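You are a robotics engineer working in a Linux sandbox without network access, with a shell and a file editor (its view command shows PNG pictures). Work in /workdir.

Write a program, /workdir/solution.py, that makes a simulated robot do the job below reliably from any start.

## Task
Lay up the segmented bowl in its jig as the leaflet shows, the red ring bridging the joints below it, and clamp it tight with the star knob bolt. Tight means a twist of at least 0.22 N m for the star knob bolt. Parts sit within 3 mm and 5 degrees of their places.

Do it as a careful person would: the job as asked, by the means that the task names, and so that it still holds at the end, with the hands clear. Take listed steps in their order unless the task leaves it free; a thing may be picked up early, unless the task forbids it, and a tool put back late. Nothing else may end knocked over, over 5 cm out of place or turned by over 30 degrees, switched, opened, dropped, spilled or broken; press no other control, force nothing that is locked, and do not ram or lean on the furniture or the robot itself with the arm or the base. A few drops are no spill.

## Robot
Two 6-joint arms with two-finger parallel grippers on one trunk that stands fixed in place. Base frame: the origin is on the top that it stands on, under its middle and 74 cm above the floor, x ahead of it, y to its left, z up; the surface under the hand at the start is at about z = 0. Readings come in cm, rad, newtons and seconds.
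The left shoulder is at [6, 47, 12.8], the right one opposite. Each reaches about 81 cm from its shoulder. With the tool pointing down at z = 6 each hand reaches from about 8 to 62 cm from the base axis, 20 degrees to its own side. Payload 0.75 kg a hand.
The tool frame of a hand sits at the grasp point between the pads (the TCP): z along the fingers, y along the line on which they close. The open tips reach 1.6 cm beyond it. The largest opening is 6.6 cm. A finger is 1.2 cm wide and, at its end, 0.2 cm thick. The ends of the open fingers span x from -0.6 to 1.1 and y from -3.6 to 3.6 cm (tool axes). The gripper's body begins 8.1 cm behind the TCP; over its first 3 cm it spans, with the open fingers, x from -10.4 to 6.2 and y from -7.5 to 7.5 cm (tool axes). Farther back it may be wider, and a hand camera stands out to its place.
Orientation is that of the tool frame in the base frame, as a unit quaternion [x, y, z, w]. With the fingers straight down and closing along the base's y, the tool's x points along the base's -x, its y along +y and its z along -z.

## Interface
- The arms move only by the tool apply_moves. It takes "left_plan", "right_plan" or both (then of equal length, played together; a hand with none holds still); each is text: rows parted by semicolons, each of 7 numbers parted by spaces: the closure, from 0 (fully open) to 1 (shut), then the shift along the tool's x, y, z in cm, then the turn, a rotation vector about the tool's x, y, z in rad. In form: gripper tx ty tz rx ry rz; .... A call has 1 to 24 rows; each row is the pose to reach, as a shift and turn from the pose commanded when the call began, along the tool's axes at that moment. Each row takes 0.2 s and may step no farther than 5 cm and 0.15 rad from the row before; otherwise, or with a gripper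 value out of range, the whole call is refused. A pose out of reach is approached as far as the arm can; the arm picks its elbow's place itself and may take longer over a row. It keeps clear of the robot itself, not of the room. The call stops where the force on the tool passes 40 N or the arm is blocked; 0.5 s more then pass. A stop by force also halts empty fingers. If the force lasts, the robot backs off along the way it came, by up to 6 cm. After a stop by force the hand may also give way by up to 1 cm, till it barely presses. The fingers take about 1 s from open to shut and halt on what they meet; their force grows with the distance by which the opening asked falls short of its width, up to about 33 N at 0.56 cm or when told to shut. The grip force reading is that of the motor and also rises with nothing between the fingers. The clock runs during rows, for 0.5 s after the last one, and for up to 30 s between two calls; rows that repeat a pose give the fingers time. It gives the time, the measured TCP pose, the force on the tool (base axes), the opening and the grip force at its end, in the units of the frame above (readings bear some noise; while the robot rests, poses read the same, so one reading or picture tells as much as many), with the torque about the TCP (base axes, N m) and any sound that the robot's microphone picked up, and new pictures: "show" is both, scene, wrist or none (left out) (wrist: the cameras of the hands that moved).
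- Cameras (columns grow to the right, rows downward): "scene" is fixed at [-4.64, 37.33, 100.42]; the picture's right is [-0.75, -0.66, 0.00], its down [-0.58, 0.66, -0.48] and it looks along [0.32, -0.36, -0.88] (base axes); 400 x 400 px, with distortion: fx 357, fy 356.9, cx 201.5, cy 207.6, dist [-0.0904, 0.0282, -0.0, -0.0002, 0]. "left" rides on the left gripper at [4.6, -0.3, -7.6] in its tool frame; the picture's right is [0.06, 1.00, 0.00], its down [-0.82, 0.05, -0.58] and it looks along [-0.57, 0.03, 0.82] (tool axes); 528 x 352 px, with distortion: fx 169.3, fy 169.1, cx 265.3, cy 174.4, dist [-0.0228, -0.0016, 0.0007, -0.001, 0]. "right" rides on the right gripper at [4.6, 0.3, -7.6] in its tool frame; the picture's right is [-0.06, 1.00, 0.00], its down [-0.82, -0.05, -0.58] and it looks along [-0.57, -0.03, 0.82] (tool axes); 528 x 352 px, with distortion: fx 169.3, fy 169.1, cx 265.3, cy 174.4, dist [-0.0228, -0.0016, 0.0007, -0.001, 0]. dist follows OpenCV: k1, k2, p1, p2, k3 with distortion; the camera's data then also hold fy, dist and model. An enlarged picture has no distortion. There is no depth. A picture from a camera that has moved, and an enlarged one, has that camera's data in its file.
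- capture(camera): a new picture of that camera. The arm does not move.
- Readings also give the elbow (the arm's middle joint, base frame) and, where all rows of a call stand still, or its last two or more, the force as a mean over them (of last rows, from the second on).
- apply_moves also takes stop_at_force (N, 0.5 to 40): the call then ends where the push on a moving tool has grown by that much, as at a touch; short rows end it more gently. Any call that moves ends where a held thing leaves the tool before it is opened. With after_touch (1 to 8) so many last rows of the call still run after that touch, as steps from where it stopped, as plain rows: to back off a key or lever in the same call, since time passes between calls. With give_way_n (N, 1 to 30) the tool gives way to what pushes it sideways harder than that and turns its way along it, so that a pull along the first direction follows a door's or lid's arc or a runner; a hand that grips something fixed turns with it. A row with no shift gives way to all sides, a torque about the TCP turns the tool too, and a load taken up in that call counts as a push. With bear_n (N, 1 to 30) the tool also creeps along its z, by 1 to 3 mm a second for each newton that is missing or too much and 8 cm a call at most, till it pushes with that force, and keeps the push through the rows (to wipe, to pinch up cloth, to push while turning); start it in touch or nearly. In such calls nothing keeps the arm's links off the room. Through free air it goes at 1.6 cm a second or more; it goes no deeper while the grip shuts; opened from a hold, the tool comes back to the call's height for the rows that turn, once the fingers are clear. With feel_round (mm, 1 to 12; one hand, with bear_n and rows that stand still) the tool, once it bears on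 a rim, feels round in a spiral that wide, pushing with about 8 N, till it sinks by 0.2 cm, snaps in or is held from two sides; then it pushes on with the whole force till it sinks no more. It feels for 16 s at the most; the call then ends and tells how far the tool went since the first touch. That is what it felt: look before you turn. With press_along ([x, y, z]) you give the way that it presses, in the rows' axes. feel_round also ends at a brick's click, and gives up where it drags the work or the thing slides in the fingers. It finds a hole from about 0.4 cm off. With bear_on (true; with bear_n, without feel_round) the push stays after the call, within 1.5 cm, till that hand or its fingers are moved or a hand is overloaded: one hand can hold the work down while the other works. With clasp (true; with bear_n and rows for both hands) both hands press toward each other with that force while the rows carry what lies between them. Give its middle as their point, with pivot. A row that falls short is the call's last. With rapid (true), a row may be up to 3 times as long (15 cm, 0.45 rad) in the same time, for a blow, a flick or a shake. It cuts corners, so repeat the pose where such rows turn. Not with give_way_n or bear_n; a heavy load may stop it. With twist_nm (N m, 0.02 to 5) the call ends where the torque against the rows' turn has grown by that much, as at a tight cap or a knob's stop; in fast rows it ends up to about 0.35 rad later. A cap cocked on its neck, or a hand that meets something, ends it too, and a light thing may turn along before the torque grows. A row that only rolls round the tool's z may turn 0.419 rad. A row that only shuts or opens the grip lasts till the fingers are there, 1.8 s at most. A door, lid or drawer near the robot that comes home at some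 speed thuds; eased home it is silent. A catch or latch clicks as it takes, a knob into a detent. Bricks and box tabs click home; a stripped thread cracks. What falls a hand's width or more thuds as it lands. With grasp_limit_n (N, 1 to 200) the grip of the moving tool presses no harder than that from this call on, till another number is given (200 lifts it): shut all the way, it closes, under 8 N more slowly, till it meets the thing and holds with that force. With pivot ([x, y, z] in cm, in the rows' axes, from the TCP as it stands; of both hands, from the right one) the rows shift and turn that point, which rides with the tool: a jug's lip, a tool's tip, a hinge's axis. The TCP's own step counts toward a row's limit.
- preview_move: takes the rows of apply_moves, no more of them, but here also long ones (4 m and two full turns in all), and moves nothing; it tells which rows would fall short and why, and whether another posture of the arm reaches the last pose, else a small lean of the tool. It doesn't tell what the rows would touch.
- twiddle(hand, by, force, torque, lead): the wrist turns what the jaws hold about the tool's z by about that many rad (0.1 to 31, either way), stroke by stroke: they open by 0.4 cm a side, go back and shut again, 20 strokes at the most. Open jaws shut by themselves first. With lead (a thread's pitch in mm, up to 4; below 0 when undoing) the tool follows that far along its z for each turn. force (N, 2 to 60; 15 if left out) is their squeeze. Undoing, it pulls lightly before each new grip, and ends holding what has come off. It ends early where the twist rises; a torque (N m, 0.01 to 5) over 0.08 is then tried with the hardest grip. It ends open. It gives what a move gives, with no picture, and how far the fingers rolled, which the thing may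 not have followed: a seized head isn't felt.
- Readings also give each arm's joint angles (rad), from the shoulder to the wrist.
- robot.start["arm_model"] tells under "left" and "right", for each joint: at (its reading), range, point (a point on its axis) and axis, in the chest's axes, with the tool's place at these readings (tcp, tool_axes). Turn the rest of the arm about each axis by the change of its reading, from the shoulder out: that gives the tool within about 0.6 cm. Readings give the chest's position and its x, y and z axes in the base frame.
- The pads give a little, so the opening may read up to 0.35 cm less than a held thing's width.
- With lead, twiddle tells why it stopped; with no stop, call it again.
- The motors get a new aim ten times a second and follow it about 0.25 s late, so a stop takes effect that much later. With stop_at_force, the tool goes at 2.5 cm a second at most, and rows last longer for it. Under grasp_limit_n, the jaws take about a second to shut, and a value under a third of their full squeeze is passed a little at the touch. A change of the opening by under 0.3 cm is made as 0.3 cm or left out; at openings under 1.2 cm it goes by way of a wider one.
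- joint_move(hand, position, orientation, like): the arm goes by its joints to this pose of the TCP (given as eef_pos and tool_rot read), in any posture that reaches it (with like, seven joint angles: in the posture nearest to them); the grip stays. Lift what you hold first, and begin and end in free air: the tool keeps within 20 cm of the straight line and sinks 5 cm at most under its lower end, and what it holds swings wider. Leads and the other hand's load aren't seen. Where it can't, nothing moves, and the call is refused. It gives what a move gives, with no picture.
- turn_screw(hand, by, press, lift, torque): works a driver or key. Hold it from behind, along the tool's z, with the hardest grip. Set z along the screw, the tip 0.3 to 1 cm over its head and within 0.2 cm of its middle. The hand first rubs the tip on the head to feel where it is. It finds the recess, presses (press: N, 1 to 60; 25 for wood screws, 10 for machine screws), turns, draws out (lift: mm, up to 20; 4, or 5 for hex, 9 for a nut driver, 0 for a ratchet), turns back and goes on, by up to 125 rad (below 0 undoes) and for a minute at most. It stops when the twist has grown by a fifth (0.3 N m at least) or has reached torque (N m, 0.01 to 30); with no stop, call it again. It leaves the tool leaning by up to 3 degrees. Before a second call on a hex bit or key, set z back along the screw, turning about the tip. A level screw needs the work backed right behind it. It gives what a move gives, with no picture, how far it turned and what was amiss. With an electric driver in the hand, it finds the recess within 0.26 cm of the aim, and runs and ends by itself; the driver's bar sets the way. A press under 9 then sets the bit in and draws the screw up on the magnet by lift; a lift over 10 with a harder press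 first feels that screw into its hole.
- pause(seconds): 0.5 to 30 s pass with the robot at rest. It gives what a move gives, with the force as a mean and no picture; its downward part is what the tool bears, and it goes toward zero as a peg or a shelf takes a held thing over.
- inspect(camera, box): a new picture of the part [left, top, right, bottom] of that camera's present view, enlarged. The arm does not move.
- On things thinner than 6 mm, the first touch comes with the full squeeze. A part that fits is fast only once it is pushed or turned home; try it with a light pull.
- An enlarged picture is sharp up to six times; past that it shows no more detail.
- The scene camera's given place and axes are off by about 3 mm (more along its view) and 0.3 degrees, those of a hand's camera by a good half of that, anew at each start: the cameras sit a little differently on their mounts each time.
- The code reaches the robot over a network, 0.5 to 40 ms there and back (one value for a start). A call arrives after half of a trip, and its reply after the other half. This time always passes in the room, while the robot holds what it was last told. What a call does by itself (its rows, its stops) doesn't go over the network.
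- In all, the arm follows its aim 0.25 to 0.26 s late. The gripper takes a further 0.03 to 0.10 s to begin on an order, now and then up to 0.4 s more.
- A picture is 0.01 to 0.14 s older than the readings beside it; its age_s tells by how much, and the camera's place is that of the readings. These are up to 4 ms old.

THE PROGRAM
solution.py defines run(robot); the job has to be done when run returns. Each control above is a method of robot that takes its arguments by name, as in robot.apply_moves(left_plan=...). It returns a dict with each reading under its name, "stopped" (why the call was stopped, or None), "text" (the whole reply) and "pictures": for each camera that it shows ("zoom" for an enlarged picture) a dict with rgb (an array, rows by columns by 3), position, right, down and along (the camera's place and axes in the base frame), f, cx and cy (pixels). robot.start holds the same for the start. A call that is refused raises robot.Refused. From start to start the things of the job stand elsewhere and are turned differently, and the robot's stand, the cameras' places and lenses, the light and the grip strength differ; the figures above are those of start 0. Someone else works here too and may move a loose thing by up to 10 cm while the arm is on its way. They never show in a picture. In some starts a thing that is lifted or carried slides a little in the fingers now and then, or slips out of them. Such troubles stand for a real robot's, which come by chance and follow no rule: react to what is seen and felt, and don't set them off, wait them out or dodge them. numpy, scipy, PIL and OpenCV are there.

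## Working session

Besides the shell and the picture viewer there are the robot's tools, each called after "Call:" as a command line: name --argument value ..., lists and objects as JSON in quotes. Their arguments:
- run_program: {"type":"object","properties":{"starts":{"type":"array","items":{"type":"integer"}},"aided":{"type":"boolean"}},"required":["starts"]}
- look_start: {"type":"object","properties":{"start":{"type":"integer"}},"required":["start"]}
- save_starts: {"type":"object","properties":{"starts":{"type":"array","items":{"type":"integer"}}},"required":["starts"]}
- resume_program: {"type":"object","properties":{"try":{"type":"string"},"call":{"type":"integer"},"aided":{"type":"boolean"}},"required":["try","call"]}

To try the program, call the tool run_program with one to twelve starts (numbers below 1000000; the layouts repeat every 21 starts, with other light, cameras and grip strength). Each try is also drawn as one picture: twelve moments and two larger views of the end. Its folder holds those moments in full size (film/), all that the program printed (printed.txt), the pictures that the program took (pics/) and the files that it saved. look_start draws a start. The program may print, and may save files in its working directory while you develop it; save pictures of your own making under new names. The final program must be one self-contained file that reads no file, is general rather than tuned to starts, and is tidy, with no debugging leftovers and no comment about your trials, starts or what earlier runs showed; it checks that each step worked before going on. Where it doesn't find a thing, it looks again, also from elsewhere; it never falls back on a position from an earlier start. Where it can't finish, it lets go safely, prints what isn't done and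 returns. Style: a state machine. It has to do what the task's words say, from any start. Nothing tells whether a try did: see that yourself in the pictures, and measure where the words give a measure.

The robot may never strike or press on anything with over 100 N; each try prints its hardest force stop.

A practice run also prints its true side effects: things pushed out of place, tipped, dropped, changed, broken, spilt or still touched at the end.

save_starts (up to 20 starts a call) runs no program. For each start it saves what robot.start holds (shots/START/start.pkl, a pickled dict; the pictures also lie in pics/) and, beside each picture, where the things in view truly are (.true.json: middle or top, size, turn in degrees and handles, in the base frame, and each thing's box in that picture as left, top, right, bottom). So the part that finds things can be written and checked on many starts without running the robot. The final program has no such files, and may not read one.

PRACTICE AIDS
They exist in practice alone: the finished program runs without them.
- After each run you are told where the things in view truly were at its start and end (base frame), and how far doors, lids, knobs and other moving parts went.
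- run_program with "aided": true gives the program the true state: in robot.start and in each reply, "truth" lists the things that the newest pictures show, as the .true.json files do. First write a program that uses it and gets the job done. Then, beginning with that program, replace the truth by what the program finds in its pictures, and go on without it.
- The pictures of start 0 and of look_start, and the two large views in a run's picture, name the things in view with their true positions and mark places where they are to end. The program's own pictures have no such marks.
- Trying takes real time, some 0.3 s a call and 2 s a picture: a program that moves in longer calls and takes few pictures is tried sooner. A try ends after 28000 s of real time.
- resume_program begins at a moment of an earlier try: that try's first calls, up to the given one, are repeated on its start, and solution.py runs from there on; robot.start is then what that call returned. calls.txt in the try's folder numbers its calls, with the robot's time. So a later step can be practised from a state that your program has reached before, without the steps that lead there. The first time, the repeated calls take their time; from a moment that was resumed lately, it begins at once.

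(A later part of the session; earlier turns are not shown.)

```bash
cd /workdir && cat src/7_job.py
```

```text
# ---------------------------------------------------------------------------------------------- job

PITCH, STROKE, TORQUE = 0.125, 5.4, 0.36
PATIENCE, SEARCH_ROUNDS, TIME_LIMIT = 30, 3, 1600

# A part's way into its place, each step as (outward, up): where it is looked at, where it comes down
# to, where it is steadied, and where it is pressed.
WAYS_IN = {
    "dark": [(0.5, 3.4), (0.5, 0.85), (-0.1, 0.85), (-0.1, -0.03), (0.12, -0.05)],
    "red": [(0.55, 3.4), (0.55, 0.35), (0.06, 0.3), (0.06, -0.06)],
    "flat": [(0, 3.4), (0, 0.6), (0, 0.35), (0, -0.06)],
}
WAYS_IN["pale"] = WAYS_IN["dark"]


class Slot:
    """The place of one part in the jig."""

    def __init__(self, kind, frame):
        self.kind, self.pose, self.tries = kind, frame, 0
        self.layer = round(frame[2, 3])

    def takes(self, thing):
        """Whether the thing sits well here. After each try a little more is let pass."""
        return self.kind == "bolt" or self.miss(thing) < min(0.15 + 0.04 * self.tries, 0.27)

    def miss(self, thing):
        """How far the thing is off, where 5 degrees count like 3 mm."""
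        angle = norm(difference(thing.pose, self.pose)[3:]) if self.kind in SEGMENTS else norm(thing.pose[:2, 2])
        return max(norm(thing.place - self.pose[:3, 3]), angle * 0.3 / (5 * DEG))


def leaflet_steps(jig):
    """The slots of each step of the leaflet, in its order."""
    def ring(kind, radius, z, eighths):
        return [Slot(kind, jig.pose @ turn(Z * EIGHTH * i) @ shift(radius, 0, z + RING / 2)) for i in eighths]

    def centred(kind, z):
        return [Slot(kind, jig.pose @ shift(z=z))]

    top = FLOOR + 2 * RING
    return [ring("dark", 6.9, FLOOR, range(0, 8, 2)), ring("pale", 6.9, FLOOR, range(1, 8, 2)),
            ring("red", 5.9, FLOOR + RING, np.arange(8) + 0.5), centred("foot", top), centred("spacer", top + FOOT),
            centred("bolt", CLAMPED)]


def covers(thing, slot):
    """Whether a thing in the jig lies on top of this slot."""
    offset = thing.place - slot.pose[:3, 3]
    return thing.slot.layer > slot.layer and (thing.kind not in SEGMENTS or norm(offset[:2]) < 5)


class Job:
    """Each state is a method that does one step, checks it and returns the next state."""

    def __init__(self, robot):
        self.link = Link(robot)
        self.arms = [Arm(self.link, name) for name in ("left", "right")]
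        self.world = World(self.link)
        self.planner = Planner(self.world, self.arms)
        self.steps, self.move, self.held, self.busy = [], None, None, None
        self.troubles, self.rounds, self.knob_heights, self.tight = 0, 0, [], False

    def run(self):
        state = self.survey
        while state:
            try:
                state = state()
            except (Trouble, ArithmeticError, ValueError, cv2.error) as trouble:
                print(f"{state.__name__}: {trouble}")
                self.troubles += 1
                last_chances = {PATIENCE + 3: self.let_go, PATIENCE + 4: self.finish, PATIENCE + 5: None}
                state = last_chances.get(self.troubles, self.recover)
        self.report()

    def report(self):
        undone = Counter(slot.kind for slot in itertools.chain(*self.steps)
                         if not (thing := self.world.occupant(slot)) or slot.miss(thing) > 0.3)
        for kind, count in undone.items():
            print(f"Not done: {count} {kind} part(s) not in place.")
        print("The bolt is tight." if self.tight else "Not done: the bowl is not clamped.")

    # Helpers

    def go(self, arm, goal):
        """Brings an arm to a pose in free air, after the other one has made way."""
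        if self.busy not in (None, arm):
            self.park(self.busy)
        self.busy = arm
        arm.arrive(Room(self.world, self.held).route(arm, arm.inverse(goal), self.held))

    def park(self, arm):
        self.go(arm, rest_pose(arm))
        self.busy = None

    def look_at(self, arm, point, distance, **wishes):
        self.go(arm, Room(self.world).vantage(arm, point, distance, **wishes))
        return self.world.look(arm)

    def seek_jig(self, arm):
        """Looks for the jig with a hand's camera, from high over the table."""
        rest = arm.inverse(rest_pose(arm))
        arm.arrive([rest, arm.inverse(level(25, -10 * arm.side, 26, 0) @ DOWN @ turn(Y * 10 * DEG))])
        found = self.world.find_jig(arm)
        arm.arrive([rest])
        return found

    def nearer_arm(self, point):
        return min(self.arms, key=lambda arm: norm(point - arm.shoulder))

    def seated(self):
        return [thing for thing in self.world.things if thing.slot]

    def over_jig(self, thing):
        return thing.place[2] > 2 and norm((thing.place - self.world.jig.place)[:2]) < 15

    def is_filled(self, slot):
        thing = self.world.occupant(slot)
        return thing is not None and slot.takes(thing)

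    # States

    def survey(self):
        """Finds the jig and the parts, and lets each arm learn its errors over the jig."""
        for arm in self.arms:
            arm.fall_in_step()
            arm.arrive([arm.inverse(rest_pose(arm)), out_of_view(arm, self.link.robot.start["pictures"]["scene"])])
        if not self.world.find_jig() and not any(map(self.seek_jig, self.arms)):
            raise Trouble("the jig is not to be seen")
        self.world.scan()
        self.world.forget_views()
        for arm in self.arms:
            arm.arrive([arm.inverse(rest_pose(arm))])
        for arm in self.arms:
            arm.opening = 4.8
            for distance, heading in ((30, 0), (24, -90), (17, 60)):
                view = self.look_at(arm, self.world.jig.place + Z * FLOOR, distance, heading=heading * arm.side * DEG)
                self.world.discover(view)
            if not self.world.sight_fingers(arm):
                raise Trouble(f"the {arm.name} fingertips are not to be seen")
        self.steps = leaflet_steps(self.world.jig)
        return self.choose

    def choose(self):
        """Picks the next part of the first step that is not done, once nothing lies in its way."""
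        world, self.move = self.world, None
        if self.tight or self.troubles > PATIENCE or self.link.readings["time"] > TIME_LIMIT:
            return self.finish
        if self.is_filled(self.steps[-1][0]):
            return self.reach_knob
        world.lost = [thing for thing in world.lost if world.missing()[thing.kind] or self.over_jig(thing)]
        if world.lost:
            return self.examine
        slots = next(empty for step in self.steps if (empty := [s for s in step if not self.is_filled(s)]))
        in_the_way = [t for t in world.things if t.astray or t.slot and any(covers(t, slot) for slot in slots)]
        things = [thing for thing in world.of_kind(slots[0].kind) if thing.slot in (None, *slots)]
        if in_the_way:
            self.move = self.planner.clear_away(max(in_the_way, key=lambda thing: thing.place[2]))
        elif not things or world.unseen and world.missing() and self.rounds == 0:
            return self.search
        else:
            self.move = self.planner.choose(things, slots, self.busy)
        return self.approach

    def search(self):
        """Looks at a part of the table that has not been seen yet; when all has been, begins anew."""
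        world = self.world
        if not world.unseen:
            self.rounds += 1
            world.lost = [Thing(kind, world.jig.pose) for kind in world.missing() if kind in GRASPS]
            world.forget_views()
            return self.choose if self.rounds <= SEARCH_ROUNDS else self.finish
        near = (self.busy or self.arms[0]).tool()[:3, 3]
        world.unseen.sort(key=lambda spot: norm(spot - near))
        spot = world.unseen.pop(0)
        arm = self.nearer_arm(spot)
        arm.opening = 5.5
        world.discover(self.look_at(arm, spot, 30 - 3 * self.rounds, heading=[0, 1.2, -1.2][self.rounds % 3]))
        return self.choose

    def examine(self):
        """Looks from three sides where a part was lost. Near the jig, also sees what it has upset."""
        world, lost = self.world, self.world.lost.pop()
        top = max((thing.corners()[:, 2].max() for thing in self.seated()), default=0) * self.over_jig(lost)
        place, arm = np.r_[lost.place[:2], max(top, 1.5)], self.nearer_arm(lost.place)
        self.troubles, arm.opening = min(self.troubles + 1, PATIENCE + 2), FULL_OPENING
        views = [self.look_at(arm, place, 21, side=self.troubles + 2.1 * i) for i in range(3)]
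        if lost.kind == "bolt" and self.over_jig(lost) and world.sight_knob(arm, lost):
            lost.slot, lost.doubt = self.steps[-1][0], FIXED
            world.things.append(lost)
        stray = world.missing()[lost.kind] and find_stray(world, views, lost.kind, place)
        if stray:
            self.adopt(stray)
        if self.over_jig(lost):
            world.review(views, [t for t in self.seated() if not any(covers(o, t.slot) for o in self.seated())])
        for view in views:
            world.discover(view)
        if world.missing()[lost.kind] and not world.unseen:
            world.forget_views()
        return self.choose

    def adopt(self, stray):
        """Takes in a part that was found again: in or near its slot, flat on the table, or astray."""
        flat = laid_flat(stray.kind, stray.pose)
        slots = [slot for slot in itertools.chain(*self.steps[:-1])
                 if slot.kind == stray.kind and not self.world.occupant(slot) and slot.miss(stray) < 0.9]
        if slots:
            stray.slot, stray.doubt = slots[0], FIXED
        elif abs(apply(flat, stray.shape.corners) - stray.corners()).max() < 0.45:
            stray.pose, stray.doubt = flat, LOOSE
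        stray.merit = 1.0
        self.world.things.append(stray)

    def approach(self):
        """Hovers over the part, and makes sure that it lies there."""
        thing, arm, grasp, source, _, _ = self.move
        expected, arm.opening = thing.pose, grasp.opening
        self.go(arm, source @ inv(grasp.in_hand) @ shift(z=-HOVER))
        view = self.world.look(arm)
        if thing.slot is None and not self.world.confirm(view, thing):
            return self.choose
        moved = difference(thing.pose, expected)
        self.move = self.move._replace(source=nudge(source, moved))
        still_fits = self.planner.holds(Room(self.world, thing), [self.move.source], [(arm, grasp)], 0)
        return self.grip if still_fits and norm(moved[:3]) < 2 and norm(moved[3:]) < 0.2 else self.choose

    def grip(self):
        thing, arm, grasp, source, _, _ = self.move
        goal = source @ inv(grasp.in_hand)
        arm.settle(goal @ shift(z=-2.5), 0.15)
        arm.follow(arm.line(goal))
        if norm(difference(goal, arm.tool())[:3]) > 0.4:
            raise Trouble(f"the fingers do not get round the {thing.kind} part")
        width = arm.set_opening(0, grasp_limit_n=8 if grasp.use == "slide" else 200)
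        if abs(width - grasp.width) > 0.6:
            raise Trouble(f"the grip on the {thing.kind} part is {width:.1f} cm wide")
        if grasp.use == "slide":
            return self.slide
        self.held, thing.slot, thing.in_hand = thing, None, inv(arm.tool()) @ source
        thing.in_hand[1] = grasp.in_hand[1]
        thing.in_hand = pose(Rotation.from_matrix(thing.in_hand[:3, :3]).as_matrix(), thing.in_hand[:3, 3])
        arm.arrive(arm.line(shift(z=LIFT) @ goal))
        return self.carry

    def slide(self):
        """Slides an awkwardly lying part along, in a light grip or before the fingertips."""
        thing, arm, grasp, source, target, _ = self.move
        thing.in_hand = inv(arm.tool()) @ source
        arm.follow(arm.line(target @ inv(grasp.in_hand)), stop_at_force=20)
        return self.release

    def way_in(self):
        """The tool's poses that set the held part down."""
        thing, _, _, _, target, slot = self.move
        steps = WAYS_IN.get(slot and slot.kind, WAYS_IN["flat"])
        return [shift(z=up) @ target @ shift(outward) @ inv(thing.in_hand) for outward, up in steps]

    def carry(self):
        """Brings the part over its place, and sees how it lies in the fingers."""
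        thing, arm, _, _, _, slot = self.move
        if slot and slot.kind == "bolt":
            return self.aim_bolt
        self.go(arm, self.way_in()[0])
        if not self.world.weigh_up(self.world.look(arm, thing), thing) and slot:
            raise Trouble(f"the {thing.kind} part cannot be made out in the fingers")
        return self.seat

    def seat(self):
        """Sets the part down: with care in a slot, straight down on the table."""
        thing, arm, _, _, _, slot = self.move
        above, lowered, steadied, *pressed = self.way_in()
        if slot:
            arm.settle(shift(z=-0.8) @ above, 0.17, thing.in_hand[:3, 3])
            arm.follow(arm.line(lowered))
            arm.settle(steadied, 0.09, thing.in_hand[:3, 3])
        arm.follow(arm.line(*pressed))
        return self.release

    def release(self):
        thing, arm, grasp, _, _, slot = self.move
        thing.pose, thing.slot = arm.tool() @ thing.in_hand, slot
        thing.doubt = FIXED if slot else ASTRAY
        if not slot and (grasp.use != "slide" or not self.over_jig(thing)):
            thing.pose, thing.doubt = laid_flat(thing.kind, thing.pose), LOOSE
        arm.set_opening(grasp.opening)
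        self.held = None
        arm.arrive(arm.line(arm.tool() @ shift(z=-HOVER)))
        return self.check

    def check(self):
        """Sees where the part and its neighbours have come to lie."""
        thing, arm, grasp, _, _, slot = self.move
        if slot is None:
            self.planner.failures[arm, grasp] += 0.15
            self.world.confirm(self.world.look(arm), thing)
            return self.choose
        slot.tries += 1
        layer = [other for other in self.seated() if other.slot.layer == slot.layer]
        if slot.kind == "bolt":
            support = {thing: 1.0 if self.world.sight_knob(arm, thing) else 0.1}
        else:
            for other in layer:
                other.doubt = SET_DOWN
            support = self.world.look(arm).support
        for other in layer:
            other.doubt = FIXED
            if (support.get(other) or 0.5) < (0.6 if other is thing else 0.3):
                self.world.lose(other)
        return self.choose

    def tip_at(self, place, z):
        """The tool's pose that holds the bolt upright, with its tip at this place and height."""
        return pose(self.move.target[:3, :3], [*place[:2], z + TIP]) @ inv(self.held.in_hand)

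    def aim_bolt(self):
        """Holds the bolt's tip over the spacer, and takes a close look at both."""
        bolt, arm = self.move[:2]
        spacer = self.world.occupant(self.steps[4][0])
        self.go(arm, self.tip_at(spacer.place, STACK + 2))
        view = self.world.look(arm, bolt)
        self.world.weigh_up(view, bolt)
        arm.settle(self.tip_at(spacer.place, STACK + 1), 0.1, apply(bolt.in_hand, -Z * TIP))
        view = self.world.look(arm, bolt, view.box(np.vstack([bolt.corners(), spacer.corners()]), 15))
        if not self.world.sight_bolt(view, bolt, [view.tool @ bolt.in_hand @ shift(z=z) for z in (0, 0.3, -0.3)]):
            raise Trouble("the bolt cannot be made out in the fingers")
        bolt.in_hand = inv(view.tool) @ bolt.pose
        return self.insert_bolt

    def insert_bolt(self):
        """Feeds the bolt through spacer and foot. Where the tip lands beside a hole, it tries round it."""
        bolt, arm = self.move[:2]
        tip, bias = apply(bolt.in_hand, -Z * TIP), np.zeros(2)
        for step, top in ((4, STACK), (3, STACK - SPACER)):
            hole = self.world.occupant(self.steps[step][0]).place[:2]
            for aside in bias + np.vstack([np.zeros((2, 2)), polygon(0.09, 4), polygon(0.16, 8)]):
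                arm.settle(self.tip_at(hole + aside, top + 0.3), 0.06, tip)
                arm.follow(arm.line(self.tip_at(hole + aside, top - 0.7)))
                if apply(arm.tool(), tip)[2] < top - 0.4:
                    bias = aside
                    break
            else:
                raise Trouble("the bolt does not find its hole")
        for z in (5, 2.5, FLOOR - 0.4):
            arm.follow(arm.line(self.tip_at(self.world.jig.place[:2] + bias, z)))
        if apply(arm.tool(), tip)[2] > FLOOR + 1:
            raise Trouble("the bolt does not go down to its nut")
        return self.release

    def reach_knob(self):
        """Sees how high the knob stands, and brings the nearer hand round it, the wrist on its axis."""
        bolt, centre = self.world.occupant(self.steps[-1][0]), self.world.jig.place
        arm = self.nearer_arm(centre)
        arm.opening = 5.4
        grip = level(*centre[:2], CLAMPED + 0.8, np.arctan2(*(centre - arm.shoulder)[1::-1])) @ DOWN
        self.go(arm, shift(z=3.5) @ grip)
        if not self.world.sight_knob(arm, bolt):
            raise Trouble("the knob cannot be made out")
        self.knob_heights.append(bolt.place[2])
        if len(self.knob_heights) > 3 and np.ptp(self.knob_heights[-3:]) < 0.05:
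            self.knob_heights.clear()
            raise Trouble("the bolt does not go down")
        grip[:2, 3] = bolt.place[:2]
        arm.settle(grip @ shift(*-arm.roll_centre()), 0.1)
        return self.screw if bolt.place[2] > CLAMPED + 0.1 else self.tighten

    def screw(self):
        """Runs the bolt down in long strokes and a light grip, till it resists."""
        arm, bolt = self.busy, self.world.occupant(self.steps[-1][0])
        for _ in range(2 + int((bolt.place[2] - CLAMPED) / PITCH * 2 * np.pi / STROKE)):
            if not arm.roll(-STROKE / 2) or abs(arm.set_opening(0, grasp_limit_n=8) - 3.75) > 0.6:
                raise Trouble("the fingers do not get hold of the knob")
            runs = arm.roll(STROKE / 2, twist_nm=0.1)
            arm.set_opening(5.4)
            if not runs:
                break
        self.leave_knob()
        return self.reach_knob

    def tighten(self):
        arm = self.busy
        reply = self.link.call("twiddle", hand=arm.name, by=6, force=15, torque=TORQUE, lead=10 * PITCH)
        arm.lose_step()
        self.tight = "torque asked" in (reply["stopped"] or "")
        self.leave_knob()
        if not self.tight:
            raise Trouble(f"the bolt is not tight yet ({reply['stopped']})")
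        return self.inspect

    def inspect(self):
        """Sees from two sides that the parts under the clamp have stayed in their places."""
        arm, place = self.busy, self.world.jig.place + Z * (STACK - 3)
        views = [self.look_at(arm, place, 21, side=side) for side in (np.pi / 2, -np.pi / 2)]
        self.world.review(views, self.world.of_kind("red") + self.world.of_kind("foot"))
        return self.finish

    def leave_knob(self):
        self.busy.arrive(self.busy.line(shift(z=3.5) @ self.busy.tool()))
        self.busy.fall_in_step()

    def recover(self):
        """Gets the hand free after a step that failed. What it still holds is set aside."""
        arm, move = self.busy, self.move
        if arm:
            if self.held:
                self.held.pose = arm.tool() @ self.held.in_hand
                if arm.width() < move.grasp.width - 1:
                    self.held = None
            if not self.held and arm.opening == 0:
                arm.set_opening(min(arm.width() + 1.4, FULL_OPENING))
            self.back_out(arm)
        if move:
            self.planner.failures[move.arm, move.grasp] += 0.3
            if self.held:
                self.move = self.planner.set_aside(move)
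                return self.carry
            self.world.lose(move.thing)
        return self.choose if self.steps else self.survey

    def back_out(self, arm):
        """Raises the hand, and what it holds, clear of the things round it."""
        tool = arm.tool()
        lowest = self.held.corners()[:, 2].min() if self.held else tool[2, 3] - 1.6
        tops = [thing.corners()[:, 2].max() for thing in (self.world.jig, *self.world.things)
                if thing is not self.held and norm((thing.place - tool[:3, 3])[:2]) < 11]
        rise = max(tops + [2]) + 1.5 - lowest
        if rise > 0:
            arm.follow(arm.line(shift(z=rise) @ tool if self.held else tool @ shift(z=-rise / max(-tool[2, 2], 0.6))))
        if not arm.in_step:
            arm.fall_in_step()

    def let_go(self):
        """Lowers what is still held till it touches, and lets it go."""
        if self.held:
            arm, tool, self.held = self.busy, self.busy.tool(), None
            with contextlib.suppress(Trouble):
                arm.follow(arm.line(shift(z=2 - tool[2, 3]) @ tool), stop_at_force=12)
            arm.set_opening(min(arm.width() + 1.4, FULL_OPENING))
            arm.follow(arm.line(tool))
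        return self.finish

    def finish(self):
        """Takes the hands clear."""
        if self.busy:
            self.park(self.busy)


def rest_pose(arm):
    return level(22, -41 * arm.side, 24, 0) @ DOWN


def out_of_view(arm, camera):
    """The joint angles, folded or stretched out, in which an arm hides least of the table's middle."""
    def gap(q):
        tool, _, joints = arm.chain(q)
        links = np.linspace(joints[1:4], [*joints[2:4], tool[:3, 3]], 12).reshape(-1, 3)
        return min(cdist(links, np.linspace([30, 0, RIM], camera["position"], 100)).min(), 15)

    return max(map(arm.inverse, (rest_pose(arm), level(54, -47 * arm.side, 13, -90 * arm.side * DEG) @ DOWN)), key=gap)


def run(robot):
    Job(robot).run()
```

```bash
cd /workdir && cat src/1_geometry.py src/2_arm.py
```

```text
"""Lays up the segmented bowl in its jig and clamps it with the star knob bolt.

The job is a state machine (class Job). Lengths are in cm and angles in rad. A pose is a 4 x 4 matrix
in the base frame; a small motion is a shift and a rotation vector, six numbers in base axes.
"""
import contextlib
import itertools
from collections import Counter, namedtuple

import cv2
import numpy as np
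from numpy.linalg import inv, norm
from scipy.linalg import block_diag
from scipy.ndimage import gaussian_filter
from scipy.optimize import linear_sum_assignment
from scipy.spatial import ConvexHull
from scipy.spatial.distance import cdist
from scipy.spatial.transform import Rotation

# ---------------------------------------------------------------------------------------- geometry

X, Y, Z = np.eye(3)
DEG = np.pi / 180
EIGHTH = np.pi / 4


def rot(vector):
    return cv2.Rodrigues(np.asarray(vector, float))[0]


def rotvec(matrix):
    return Rotation.from_matrix(matrix).as_rotvec()


def pose(axes, place=(0, 0, 0)):
    result = np.eye(4)
    result[:3, :3], result[:3, 3] = axes, place
    return result


def shift(x=0.0, y=0.0, z=0.0):
    return pose(np.eye(3), (x, y, z))


def turn(vector):
    return pose(rot(vector))


def level(x, y, z, yaw):
    return pose(rot(Z * yaw), (x, y, z))


def yaw_of(frame):
    return np.arctan2(frame[1, 0], frame[0, 0])


def wrap(angle, period=2 * np.pi):
    return (angle + period / 2) % period - period / 2


def apply(frame, points):
    return np.asarray(points) @ frame[:3, :3].T + frame[:3, 3]


def difference(goal, start):
    """The small motion that takes start to goal."""
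    return np.r_[goal[:3, 3] - start[:3, 3], rotvec(goal[:3, :3] @ start[:3, :3].T)]


def nudge(frame, motion):
    return pose(rot(motion[3:]) @ frame[:3, :3], frame[:3, 3] + motion[:3])


def lever(offset):
    """Carries a small motion over to a point that lies at this offset on the same body."""
    result = np.eye(6)
    result[:3, 3:] = np.cross(np.eye(3), offset).T
    return result


def spread(*deviations):
    """The covariance of a small motion."""
    return np.diag(np.square(deviations) + 1e-10)


def unit(vectors):
    return vectors / np.maximum(norm(vectors, axis=-1, keepdims=True), 1e-9)


def polygon(radius, corners, phase=0.0):
    angles = phase + 2 * np.pi * np.arange(corners) / corners
    return radius * np.c_[np.cos(angles), np.sin(angles)]


def extrude(outline, low, high):
    return np.array([(x, y, z) for z in (low, high) for x, y in outline])


def hull(points):
    """The planes (normal, offset) that bound these points, as rows."""
    return np.unique(ConvexHull(points).equations.round(6), axis=0)


def outside(planes, points):
    """How far each point lies outside a hull at least; below zero, it lies inside."""
    return (points @ planes[:, :3].T + planes[:, 3]).max(axis=-1)


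DOWN = pose(np.diag([-1.0, 1.0, -1.0]))


# --------------------------------------------------------------------------------------------- arms

UPPER_ARM, ELBOW_BEND, FOREARM, HAND = 30.587, 0.1959, 30.0, 19.975
JOINTS = [0, 1, 3, 4, 5, 6]
FLANGE = np.array([[0.0, 0.0, 1.0], [0.0, 1.0, 0.0], [-1.0, 0.0, 0.0]])
FULL_OPENING = 6.6
ROW_STEP, ROW_TURN, ROW_ROLL, ROWS = 4.0, 0.135, 0.4, 24

# Spread of what the motors do not tell: joint offsets, joint gains, sag, link lengths, the place of
# the arm's foot and the seat of the hand. RIPPLE is what is left over at any one posture.
ERROR_SPREAD = np.r_[[0.02] * 3, [0.035] * 3, [0.006] * 6, [0.004] * 3, [0.1] * 2,
                     1.0, 1.0, 0.3, 0.003, 0.003, [0.12] * 3, [0.005] * 3]
RIPPLE = np.r_[[0.08] * 3, [0.0025] * 3]


class Trouble(Exception):
    """A step did not work."""


class Stopped(Trouble):
    """A move ended early."""


class Link:
    """Passes calls on to the robot and keeps the newest readings."""

    def __init__(self, robot):
        self.robot, self.readings = robot, robot.start

    def call(self, name, **arguments):
        try:
            reply = getattr(self.robot, name)(**arguments)
        except self.robot.Refused as refusal:
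            raise Trouble(f"{name} was refused: {refusal}") from refusal
        if "left_eef_pos" in reply:
            self.readings = reply
        return reply


class Arm:
    """One arm. Poses are true ones: the arm learns from its camera how far its motors are off."""

    def __init__(self, link, name):
        self.link, self.name = link, name
        self.side = -1 if name == "left" else 1
        self.signs = np.array([self.side, 1, 1, self.side, 1, self.side])
        model = link.readings["arm_model"][name]
        self.shoulder = np.add(model["point"][1], link.readings["chest position"])
        self.limits = np.array(model["range"])[JOINTS]
        self.mount = inv(self.read_pose()) @ camera_pose(link.readings["pictures"][name])
        self.errors, self.doubt = np.zeros(len(ERROR_SPREAD)), np.diag(ERROR_SPREAD ** 2)
        self.ripple = np.zeros(6)
        self.command, self.in_step = self.joints(), False
        self.drag = np.zeros((2, 6))
        self.opening = FULL_OPENING

    # Readings

    def reading(self, key):
        return self.link.readings[f"{self.name}_{key}"]

    def width(self):
        return self.reading("grip_width")

    def read_pose(self):
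        return pose(Rotation.from_quat(self.reading("tool_rot")).as_matrix(), self.reading("eef_pos"))

    def joints(self):
        """The motors' angles, refined by the finer reading of the tool's pose."""
        coarse = np.array(self.reading("joint angles"))[JOINTS] * self.signs
        tool, jacobian, _ = self.chain(coarse)
        weight = np.r_[[0.07] * 3, [1.0] * 3]
        system = np.vstack([jacobian * weight[:, None], np.eye(6)])
        misfit = np.r_[difference(self.read_pose(), tool) * weight, np.zeros(6)]
        return coarse + np.linalg.lstsq(system, misfit, rcond=None)[0]

    def tool(self):
        return self.forward(self.joints())[0]

    # Kinematics

    def chain(self, q):
        """The tool's nominal pose, its Jacobian, and a point on each joint's axis."""
        waist = rot(Z * q[0])
        fore = waist @ rot(Y * (q[1] + q[2] - np.pi / 2))
        rolled = fore @ rot(X * q[3])
        hand = rolled @ rot(Y * q[4]) @ rot(X * q[5])
        elbow = self.shoulder + waist @ rot(Y * (q[1] + ELBOW_BEND)) @ Z * UPPER_ARM
        wrist = elbow + fore[:, 0] * FOREARM
        tool = pose(hand @ FLANGE, wrist + hand[:, 0] * HAND)
        axes = np.array([Z, waist[:, 1], waist[:, 1], fore[:, 0], rolled[:, 1], hand[:, 0]])
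        points = np.array([self.shoulder, self.shoulder, elbow, wrist, wrist, wrist])
        return tool, np.vstack([np.cross(axes, tool[:3, 3] - points).T, axes.T]), points

    def solve(self, tool):
        """Nominal joint angles for a pose (elbow up, wrist bent down), or None beyond reach."""
        wrist = tool[:3, 3] - HAND * tool[:3, 2] - self.shoulder
        span = norm(wrist)
        if not 15 < span < UPPER_ARM + FOREARM - 0.2:
            return None
        at_shoulder = np.arccos((UPPER_ARM ** 2 + span ** 2 - FOREARM ** 2) / (2 * UPPER_ARM * span))
        at_elbow = np.arccos((span ** 2 - UPPER_ARM ** 2 - FOREARM ** 2) / (2 * UPPER_ARM * FOREARM))
        waist = np.arctan2(wrist[1], wrist[0])
        shoulder = np.arccos(wrist[2] / span) - at_shoulder - ELBOW_BEND
        elbow = at_elbow + ELBOW_BEND
        rest = (rot(Z * waist) @ rot(Y * (shoulder + elbow - np.pi / 2))).T @ tool[:3, :3] @ FLANGE.T
        return np.array([waist, shoulder, elbow, np.arctan2(rest[1, 0], -rest[2, 0]),
                         np.arccos(np.clip(rest[0, 0], -1, 1)), np.arctan2(rest[0, 1], rest[0, 2])])

    def loads(self, q):
        """The lever of the hand's weight about each joint."""
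        tool, jacobian, _ = self.chain(q)
        return (lever(-10 * tool[:3, 2]) @ jacobian)[2]

    def forward(self, q):
        """The true pose at these motor angles, and how it depends on each of the arm's errors."""
        tool, jacobian, points = self.chain(q + self.errors[:6])
        links = np.c_[unit(points[2:4] - points[1:3]), np.zeros((2, 3))].T
        effect = np.hstack([jacobian, jacobian * (q - [0.7 * self.side, 0.4, 1, 0, 1.6, 0]),
                            (jacobian * (self.loads(q) - [0, -42, -28, 0, 0, 0]) / 10)[:, [1, 2, 4]], links,
                            lever(tool[:3, 3] - self.shoulder)[:, :5], np.kron(np.eye(2), tool[:3, :3])])
        return nudge(tool, effect[:, 6:] @ self.errors[6:] + self.ripple), effect

    def inverse(self, goal):
        """The motor angles that truly bring the tool to this pose."""
        q = self.solve(goal)
        if q is None:
            raise Trouble(f"the {self.name} arm cannot reach the pose")
        q = q - self.errors[:6]
        for _ in range(4):
            tool, effect = self.forward(q)
            q = q + np.clip(np.linalg.solve(effect[:, :6], difference(goal, tool)), -0.1, 0.1)
        return q

    # Calibration

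    def camera(self):
        """Where the camera should be, and the covariance of that."""
        self.ripple = np.zeros(6)
        tool, effect = self.forward(self.joints())
        camera = tool @ self.mount
        carry = lever(camera[:3, 3] - tool[:3, 3])
        return camera, carry @ (effect @ self.doubt @ effect.T + np.diag(RIPPLE ** 2)) @ carry.T

    def learn(self, camera, covariance):
        """Takes in where a picture showed the camera to be (a Kalman update)."""
        q, seen = self.joints(), camera @ inv(self.mount)
        self.ripple = np.zeros(6)
        tool, effect = self.forward(q)
        carry = lever(seen[:3, 3] - camera[:3, 3])
        expected = effect @ self.doubt @ effect.T + np.diag(RIPPLE ** 2)
        gain = self.doubt @ effect.T @ inv(expected)
        self.errors = self.errors + gain @ difference(seen, tool)
        self.doubt = self.doubt - gain @ (expected - carry @ covariance @ carry.T) @ gain.T
        self.ripple = difference(seen, self.forward(q)[0])

    def remount(self, mount):
        """Takes a better seat of the camera on the hand, and leaves the camera where it is."""
        self.errors[-6:] += difference(self.mount @ inv(mount), np.eye(4))
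        self.mount = mount

    # Motion

    def lead(self, q, direction):
        """How far the command must lie from the wanted angles to overcome weight and friction."""
        loads = self.loads(q)
        friction = [2.4, 1.2, 7.0, 2.4, 3.2, 2.1] + np.abs(loads) * [0, 0.25, 0, 0.2, 0.2, 0]
        weight = loads * [0, 0.38, 0.29, 0.3, 0.3, 0]
        return (weight + direction * friction) / 1000 + np.where(direction > 0, *self.drag)

    def steps(self, start, goal, stretch=1.0):
        """Joint angles from start to goal, each a row's step from the last."""
        travel = np.abs(goal - start) @ [58, 58, 48, 20, 20, 0]
        samples = [self.chain(q)[0] for q in np.linspace(start, goal, 2 + int(travel / 12))]
        moves = np.array([difference(b, a) for a, b in zip(samples, samples[1:])])
        rows = max(norm(moves[:, :3], axis=1).max() / ROW_STEP, norm(moves[:, 3:], axis=1).max() / ROW_TURN)
        return list(np.linspace(start, goal, 1 + max(1, int(np.ceil(rows * len(moves) / stretch))))[1:])

    def rows(self, path):
        """The text of rows that lead through these commanded angles."""
        origin = inv(self.chain(self.command)[0])
        moves = [origin @ self.chain(q)[0] for q in path]
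        closure = 1 - self.opening / FULL_OPENING
        return ";".join(" ".join(f"{v:.5f}" for v in np.r_[closure, m[:3, 3], rotvec(m[:3, :3])]) for m in moves)

    def send(self, commands, **options):
        for first in range(0, len(commands), ROWS):
            part = commands[first:first + ROWS]
            reply = self.link.call("apply_moves", **{f"{self.name}_plan": self.rows(part)}, **options)
            self.command = part[-1]
            fault = reply["stopped"] or next((f"{k}: {reply[k]}" for k in reply if "out of reach" in k), None)
            if fault:
                self.lose_step()
                raise Stopped(f"the {self.name} arm stopped ({fault})")

    def follow(self, path, **options):
        """Drives the motors through these angles, and returns how each of them moved last."""
        here = self.joints()
        targets = []
        for goal in path:
            targets += self.steps(targets[-1] if targets else here, goal)
        commands, direction = [self.command], np.zeros(6)
        for target in ease([here] + targets):
            moving = np.abs(target - here) > np.where(direction * (target - here) > 0, 0, 0.0005)
            direction = np.where(moving, np.sign(target - here), direction)
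            here = np.where(moving, target, here)
            command = np.where(moving, target + self.lead(target, direction), commands[-1])
            commands += self.steps(commands[-1], command, 1.08)
        self.send(commands[1:], **options)
        return direction

    def arrive(self, path):
        """Follows a path that ends in free air, and learns from the miss how the joints drag."""
        direction = self.follow(path)
        miss = path[-1] - self.joints()
        if np.abs(miss).max() > 0.05:
            raise Trouble(f"something holds the {self.name} arm back")
        self.drag += 0.3 * np.clip(miss, -0.006, 0.006) * [direction > 0, direction < 0]

    def line(self, *goals):
        """Joint angles along straight lines from the tool through these poses."""
        path, here = [], self.tool()
        for goal in goals:
            motion = difference(goal, here)
            count = int(np.ceil(max(norm(motion[:3]) / 2.5, norm(motion[3:]) / 0.1, 1e-6)))
            path += [self.inverse(nudge(here, motion * (i + 1) / count)) for i in range(count)]
            here = goal
        return path

    def settle(self, goal, tolerance, point=(0, 0, 0)):
        """Goes straight to a pose in free air and corrects till this point of the tool is there."""
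        for _ in range(5):
            self.arrive(self.line(goal))
            tool = self.tool()
            miss = norm(apply(goal, point) - apply(tool, point))
            if miss < tolerance and norm(difference(goal, tool)[3:]) < tolerance / 5:
                return
        if miss > 3 * tolerance:
            raise Trouble(f"the {self.name} arm does not come to rest where it should")

    def roll(self, angle, **options):
        """Turns the last joint alone to this angle, and tells whether it got there."""
        rows = 1 + int(abs(angle - self.command[5]) / ROW_ROLL)
        try:
            self.send(list(np.linspace(self.command, np.r_[self.command[:5], angle], rows + 1)[1:]), **options)
        except Stopped:
            return False
        return True

    def roll_centre(self):
        """The point of the tool that stays in place while the hand rolls."""
        q = self.joints()
        return (inv(self.forward(q)[0]) @ self.forward(q + np.eye(6)[5] * np.pi)[0])[:3, 3] / 2

    def set_opening(self, opening, **options):
        """Moves the fingers alone, and returns the width between them."""
        self.opening = opening
        self.send([self.command], **options)
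        return self.width()

    def lose_step(self):
        """Notes that the robot has set the commanded pose to the measured one."""
        self.command, self.in_step = self.joints(), False

    def fall_in_step(self):
        """Sets the commanded pose outright, in free air, so that it is known exactly again."""
        tool = self.chain(self.command)[0]
        self.link.call("joint_move", hand=self.name, position=tool[:3, 3].tolist(),
                       orientation=Rotation.from_matrix(tool[:3, :3]).as_quat().tolist(),
                       like=np.insert(self.command * self.signs, 2, 0).tolist())
        self.in_step = True


def ease(path):
    """Retimes a path so that it slows down toward its end."""
    left = np.r_[0, 0.06, 0.24, 0.6, 1.2, np.arange(2, len(path))]
    times = len(path) - 1 - left[left < len(path) - 1][::-1]
    return np.array([np.interp(times, np.arange(len(path)), angles) for angles in np.transpose(path)]).T


def camera_pose(picture):
    axes = np.array([picture["right"], picture["down"], picture["along"]]).T
    return pose(Rotation.from_matrix(axes).as_matrix(), picture["position"])
```

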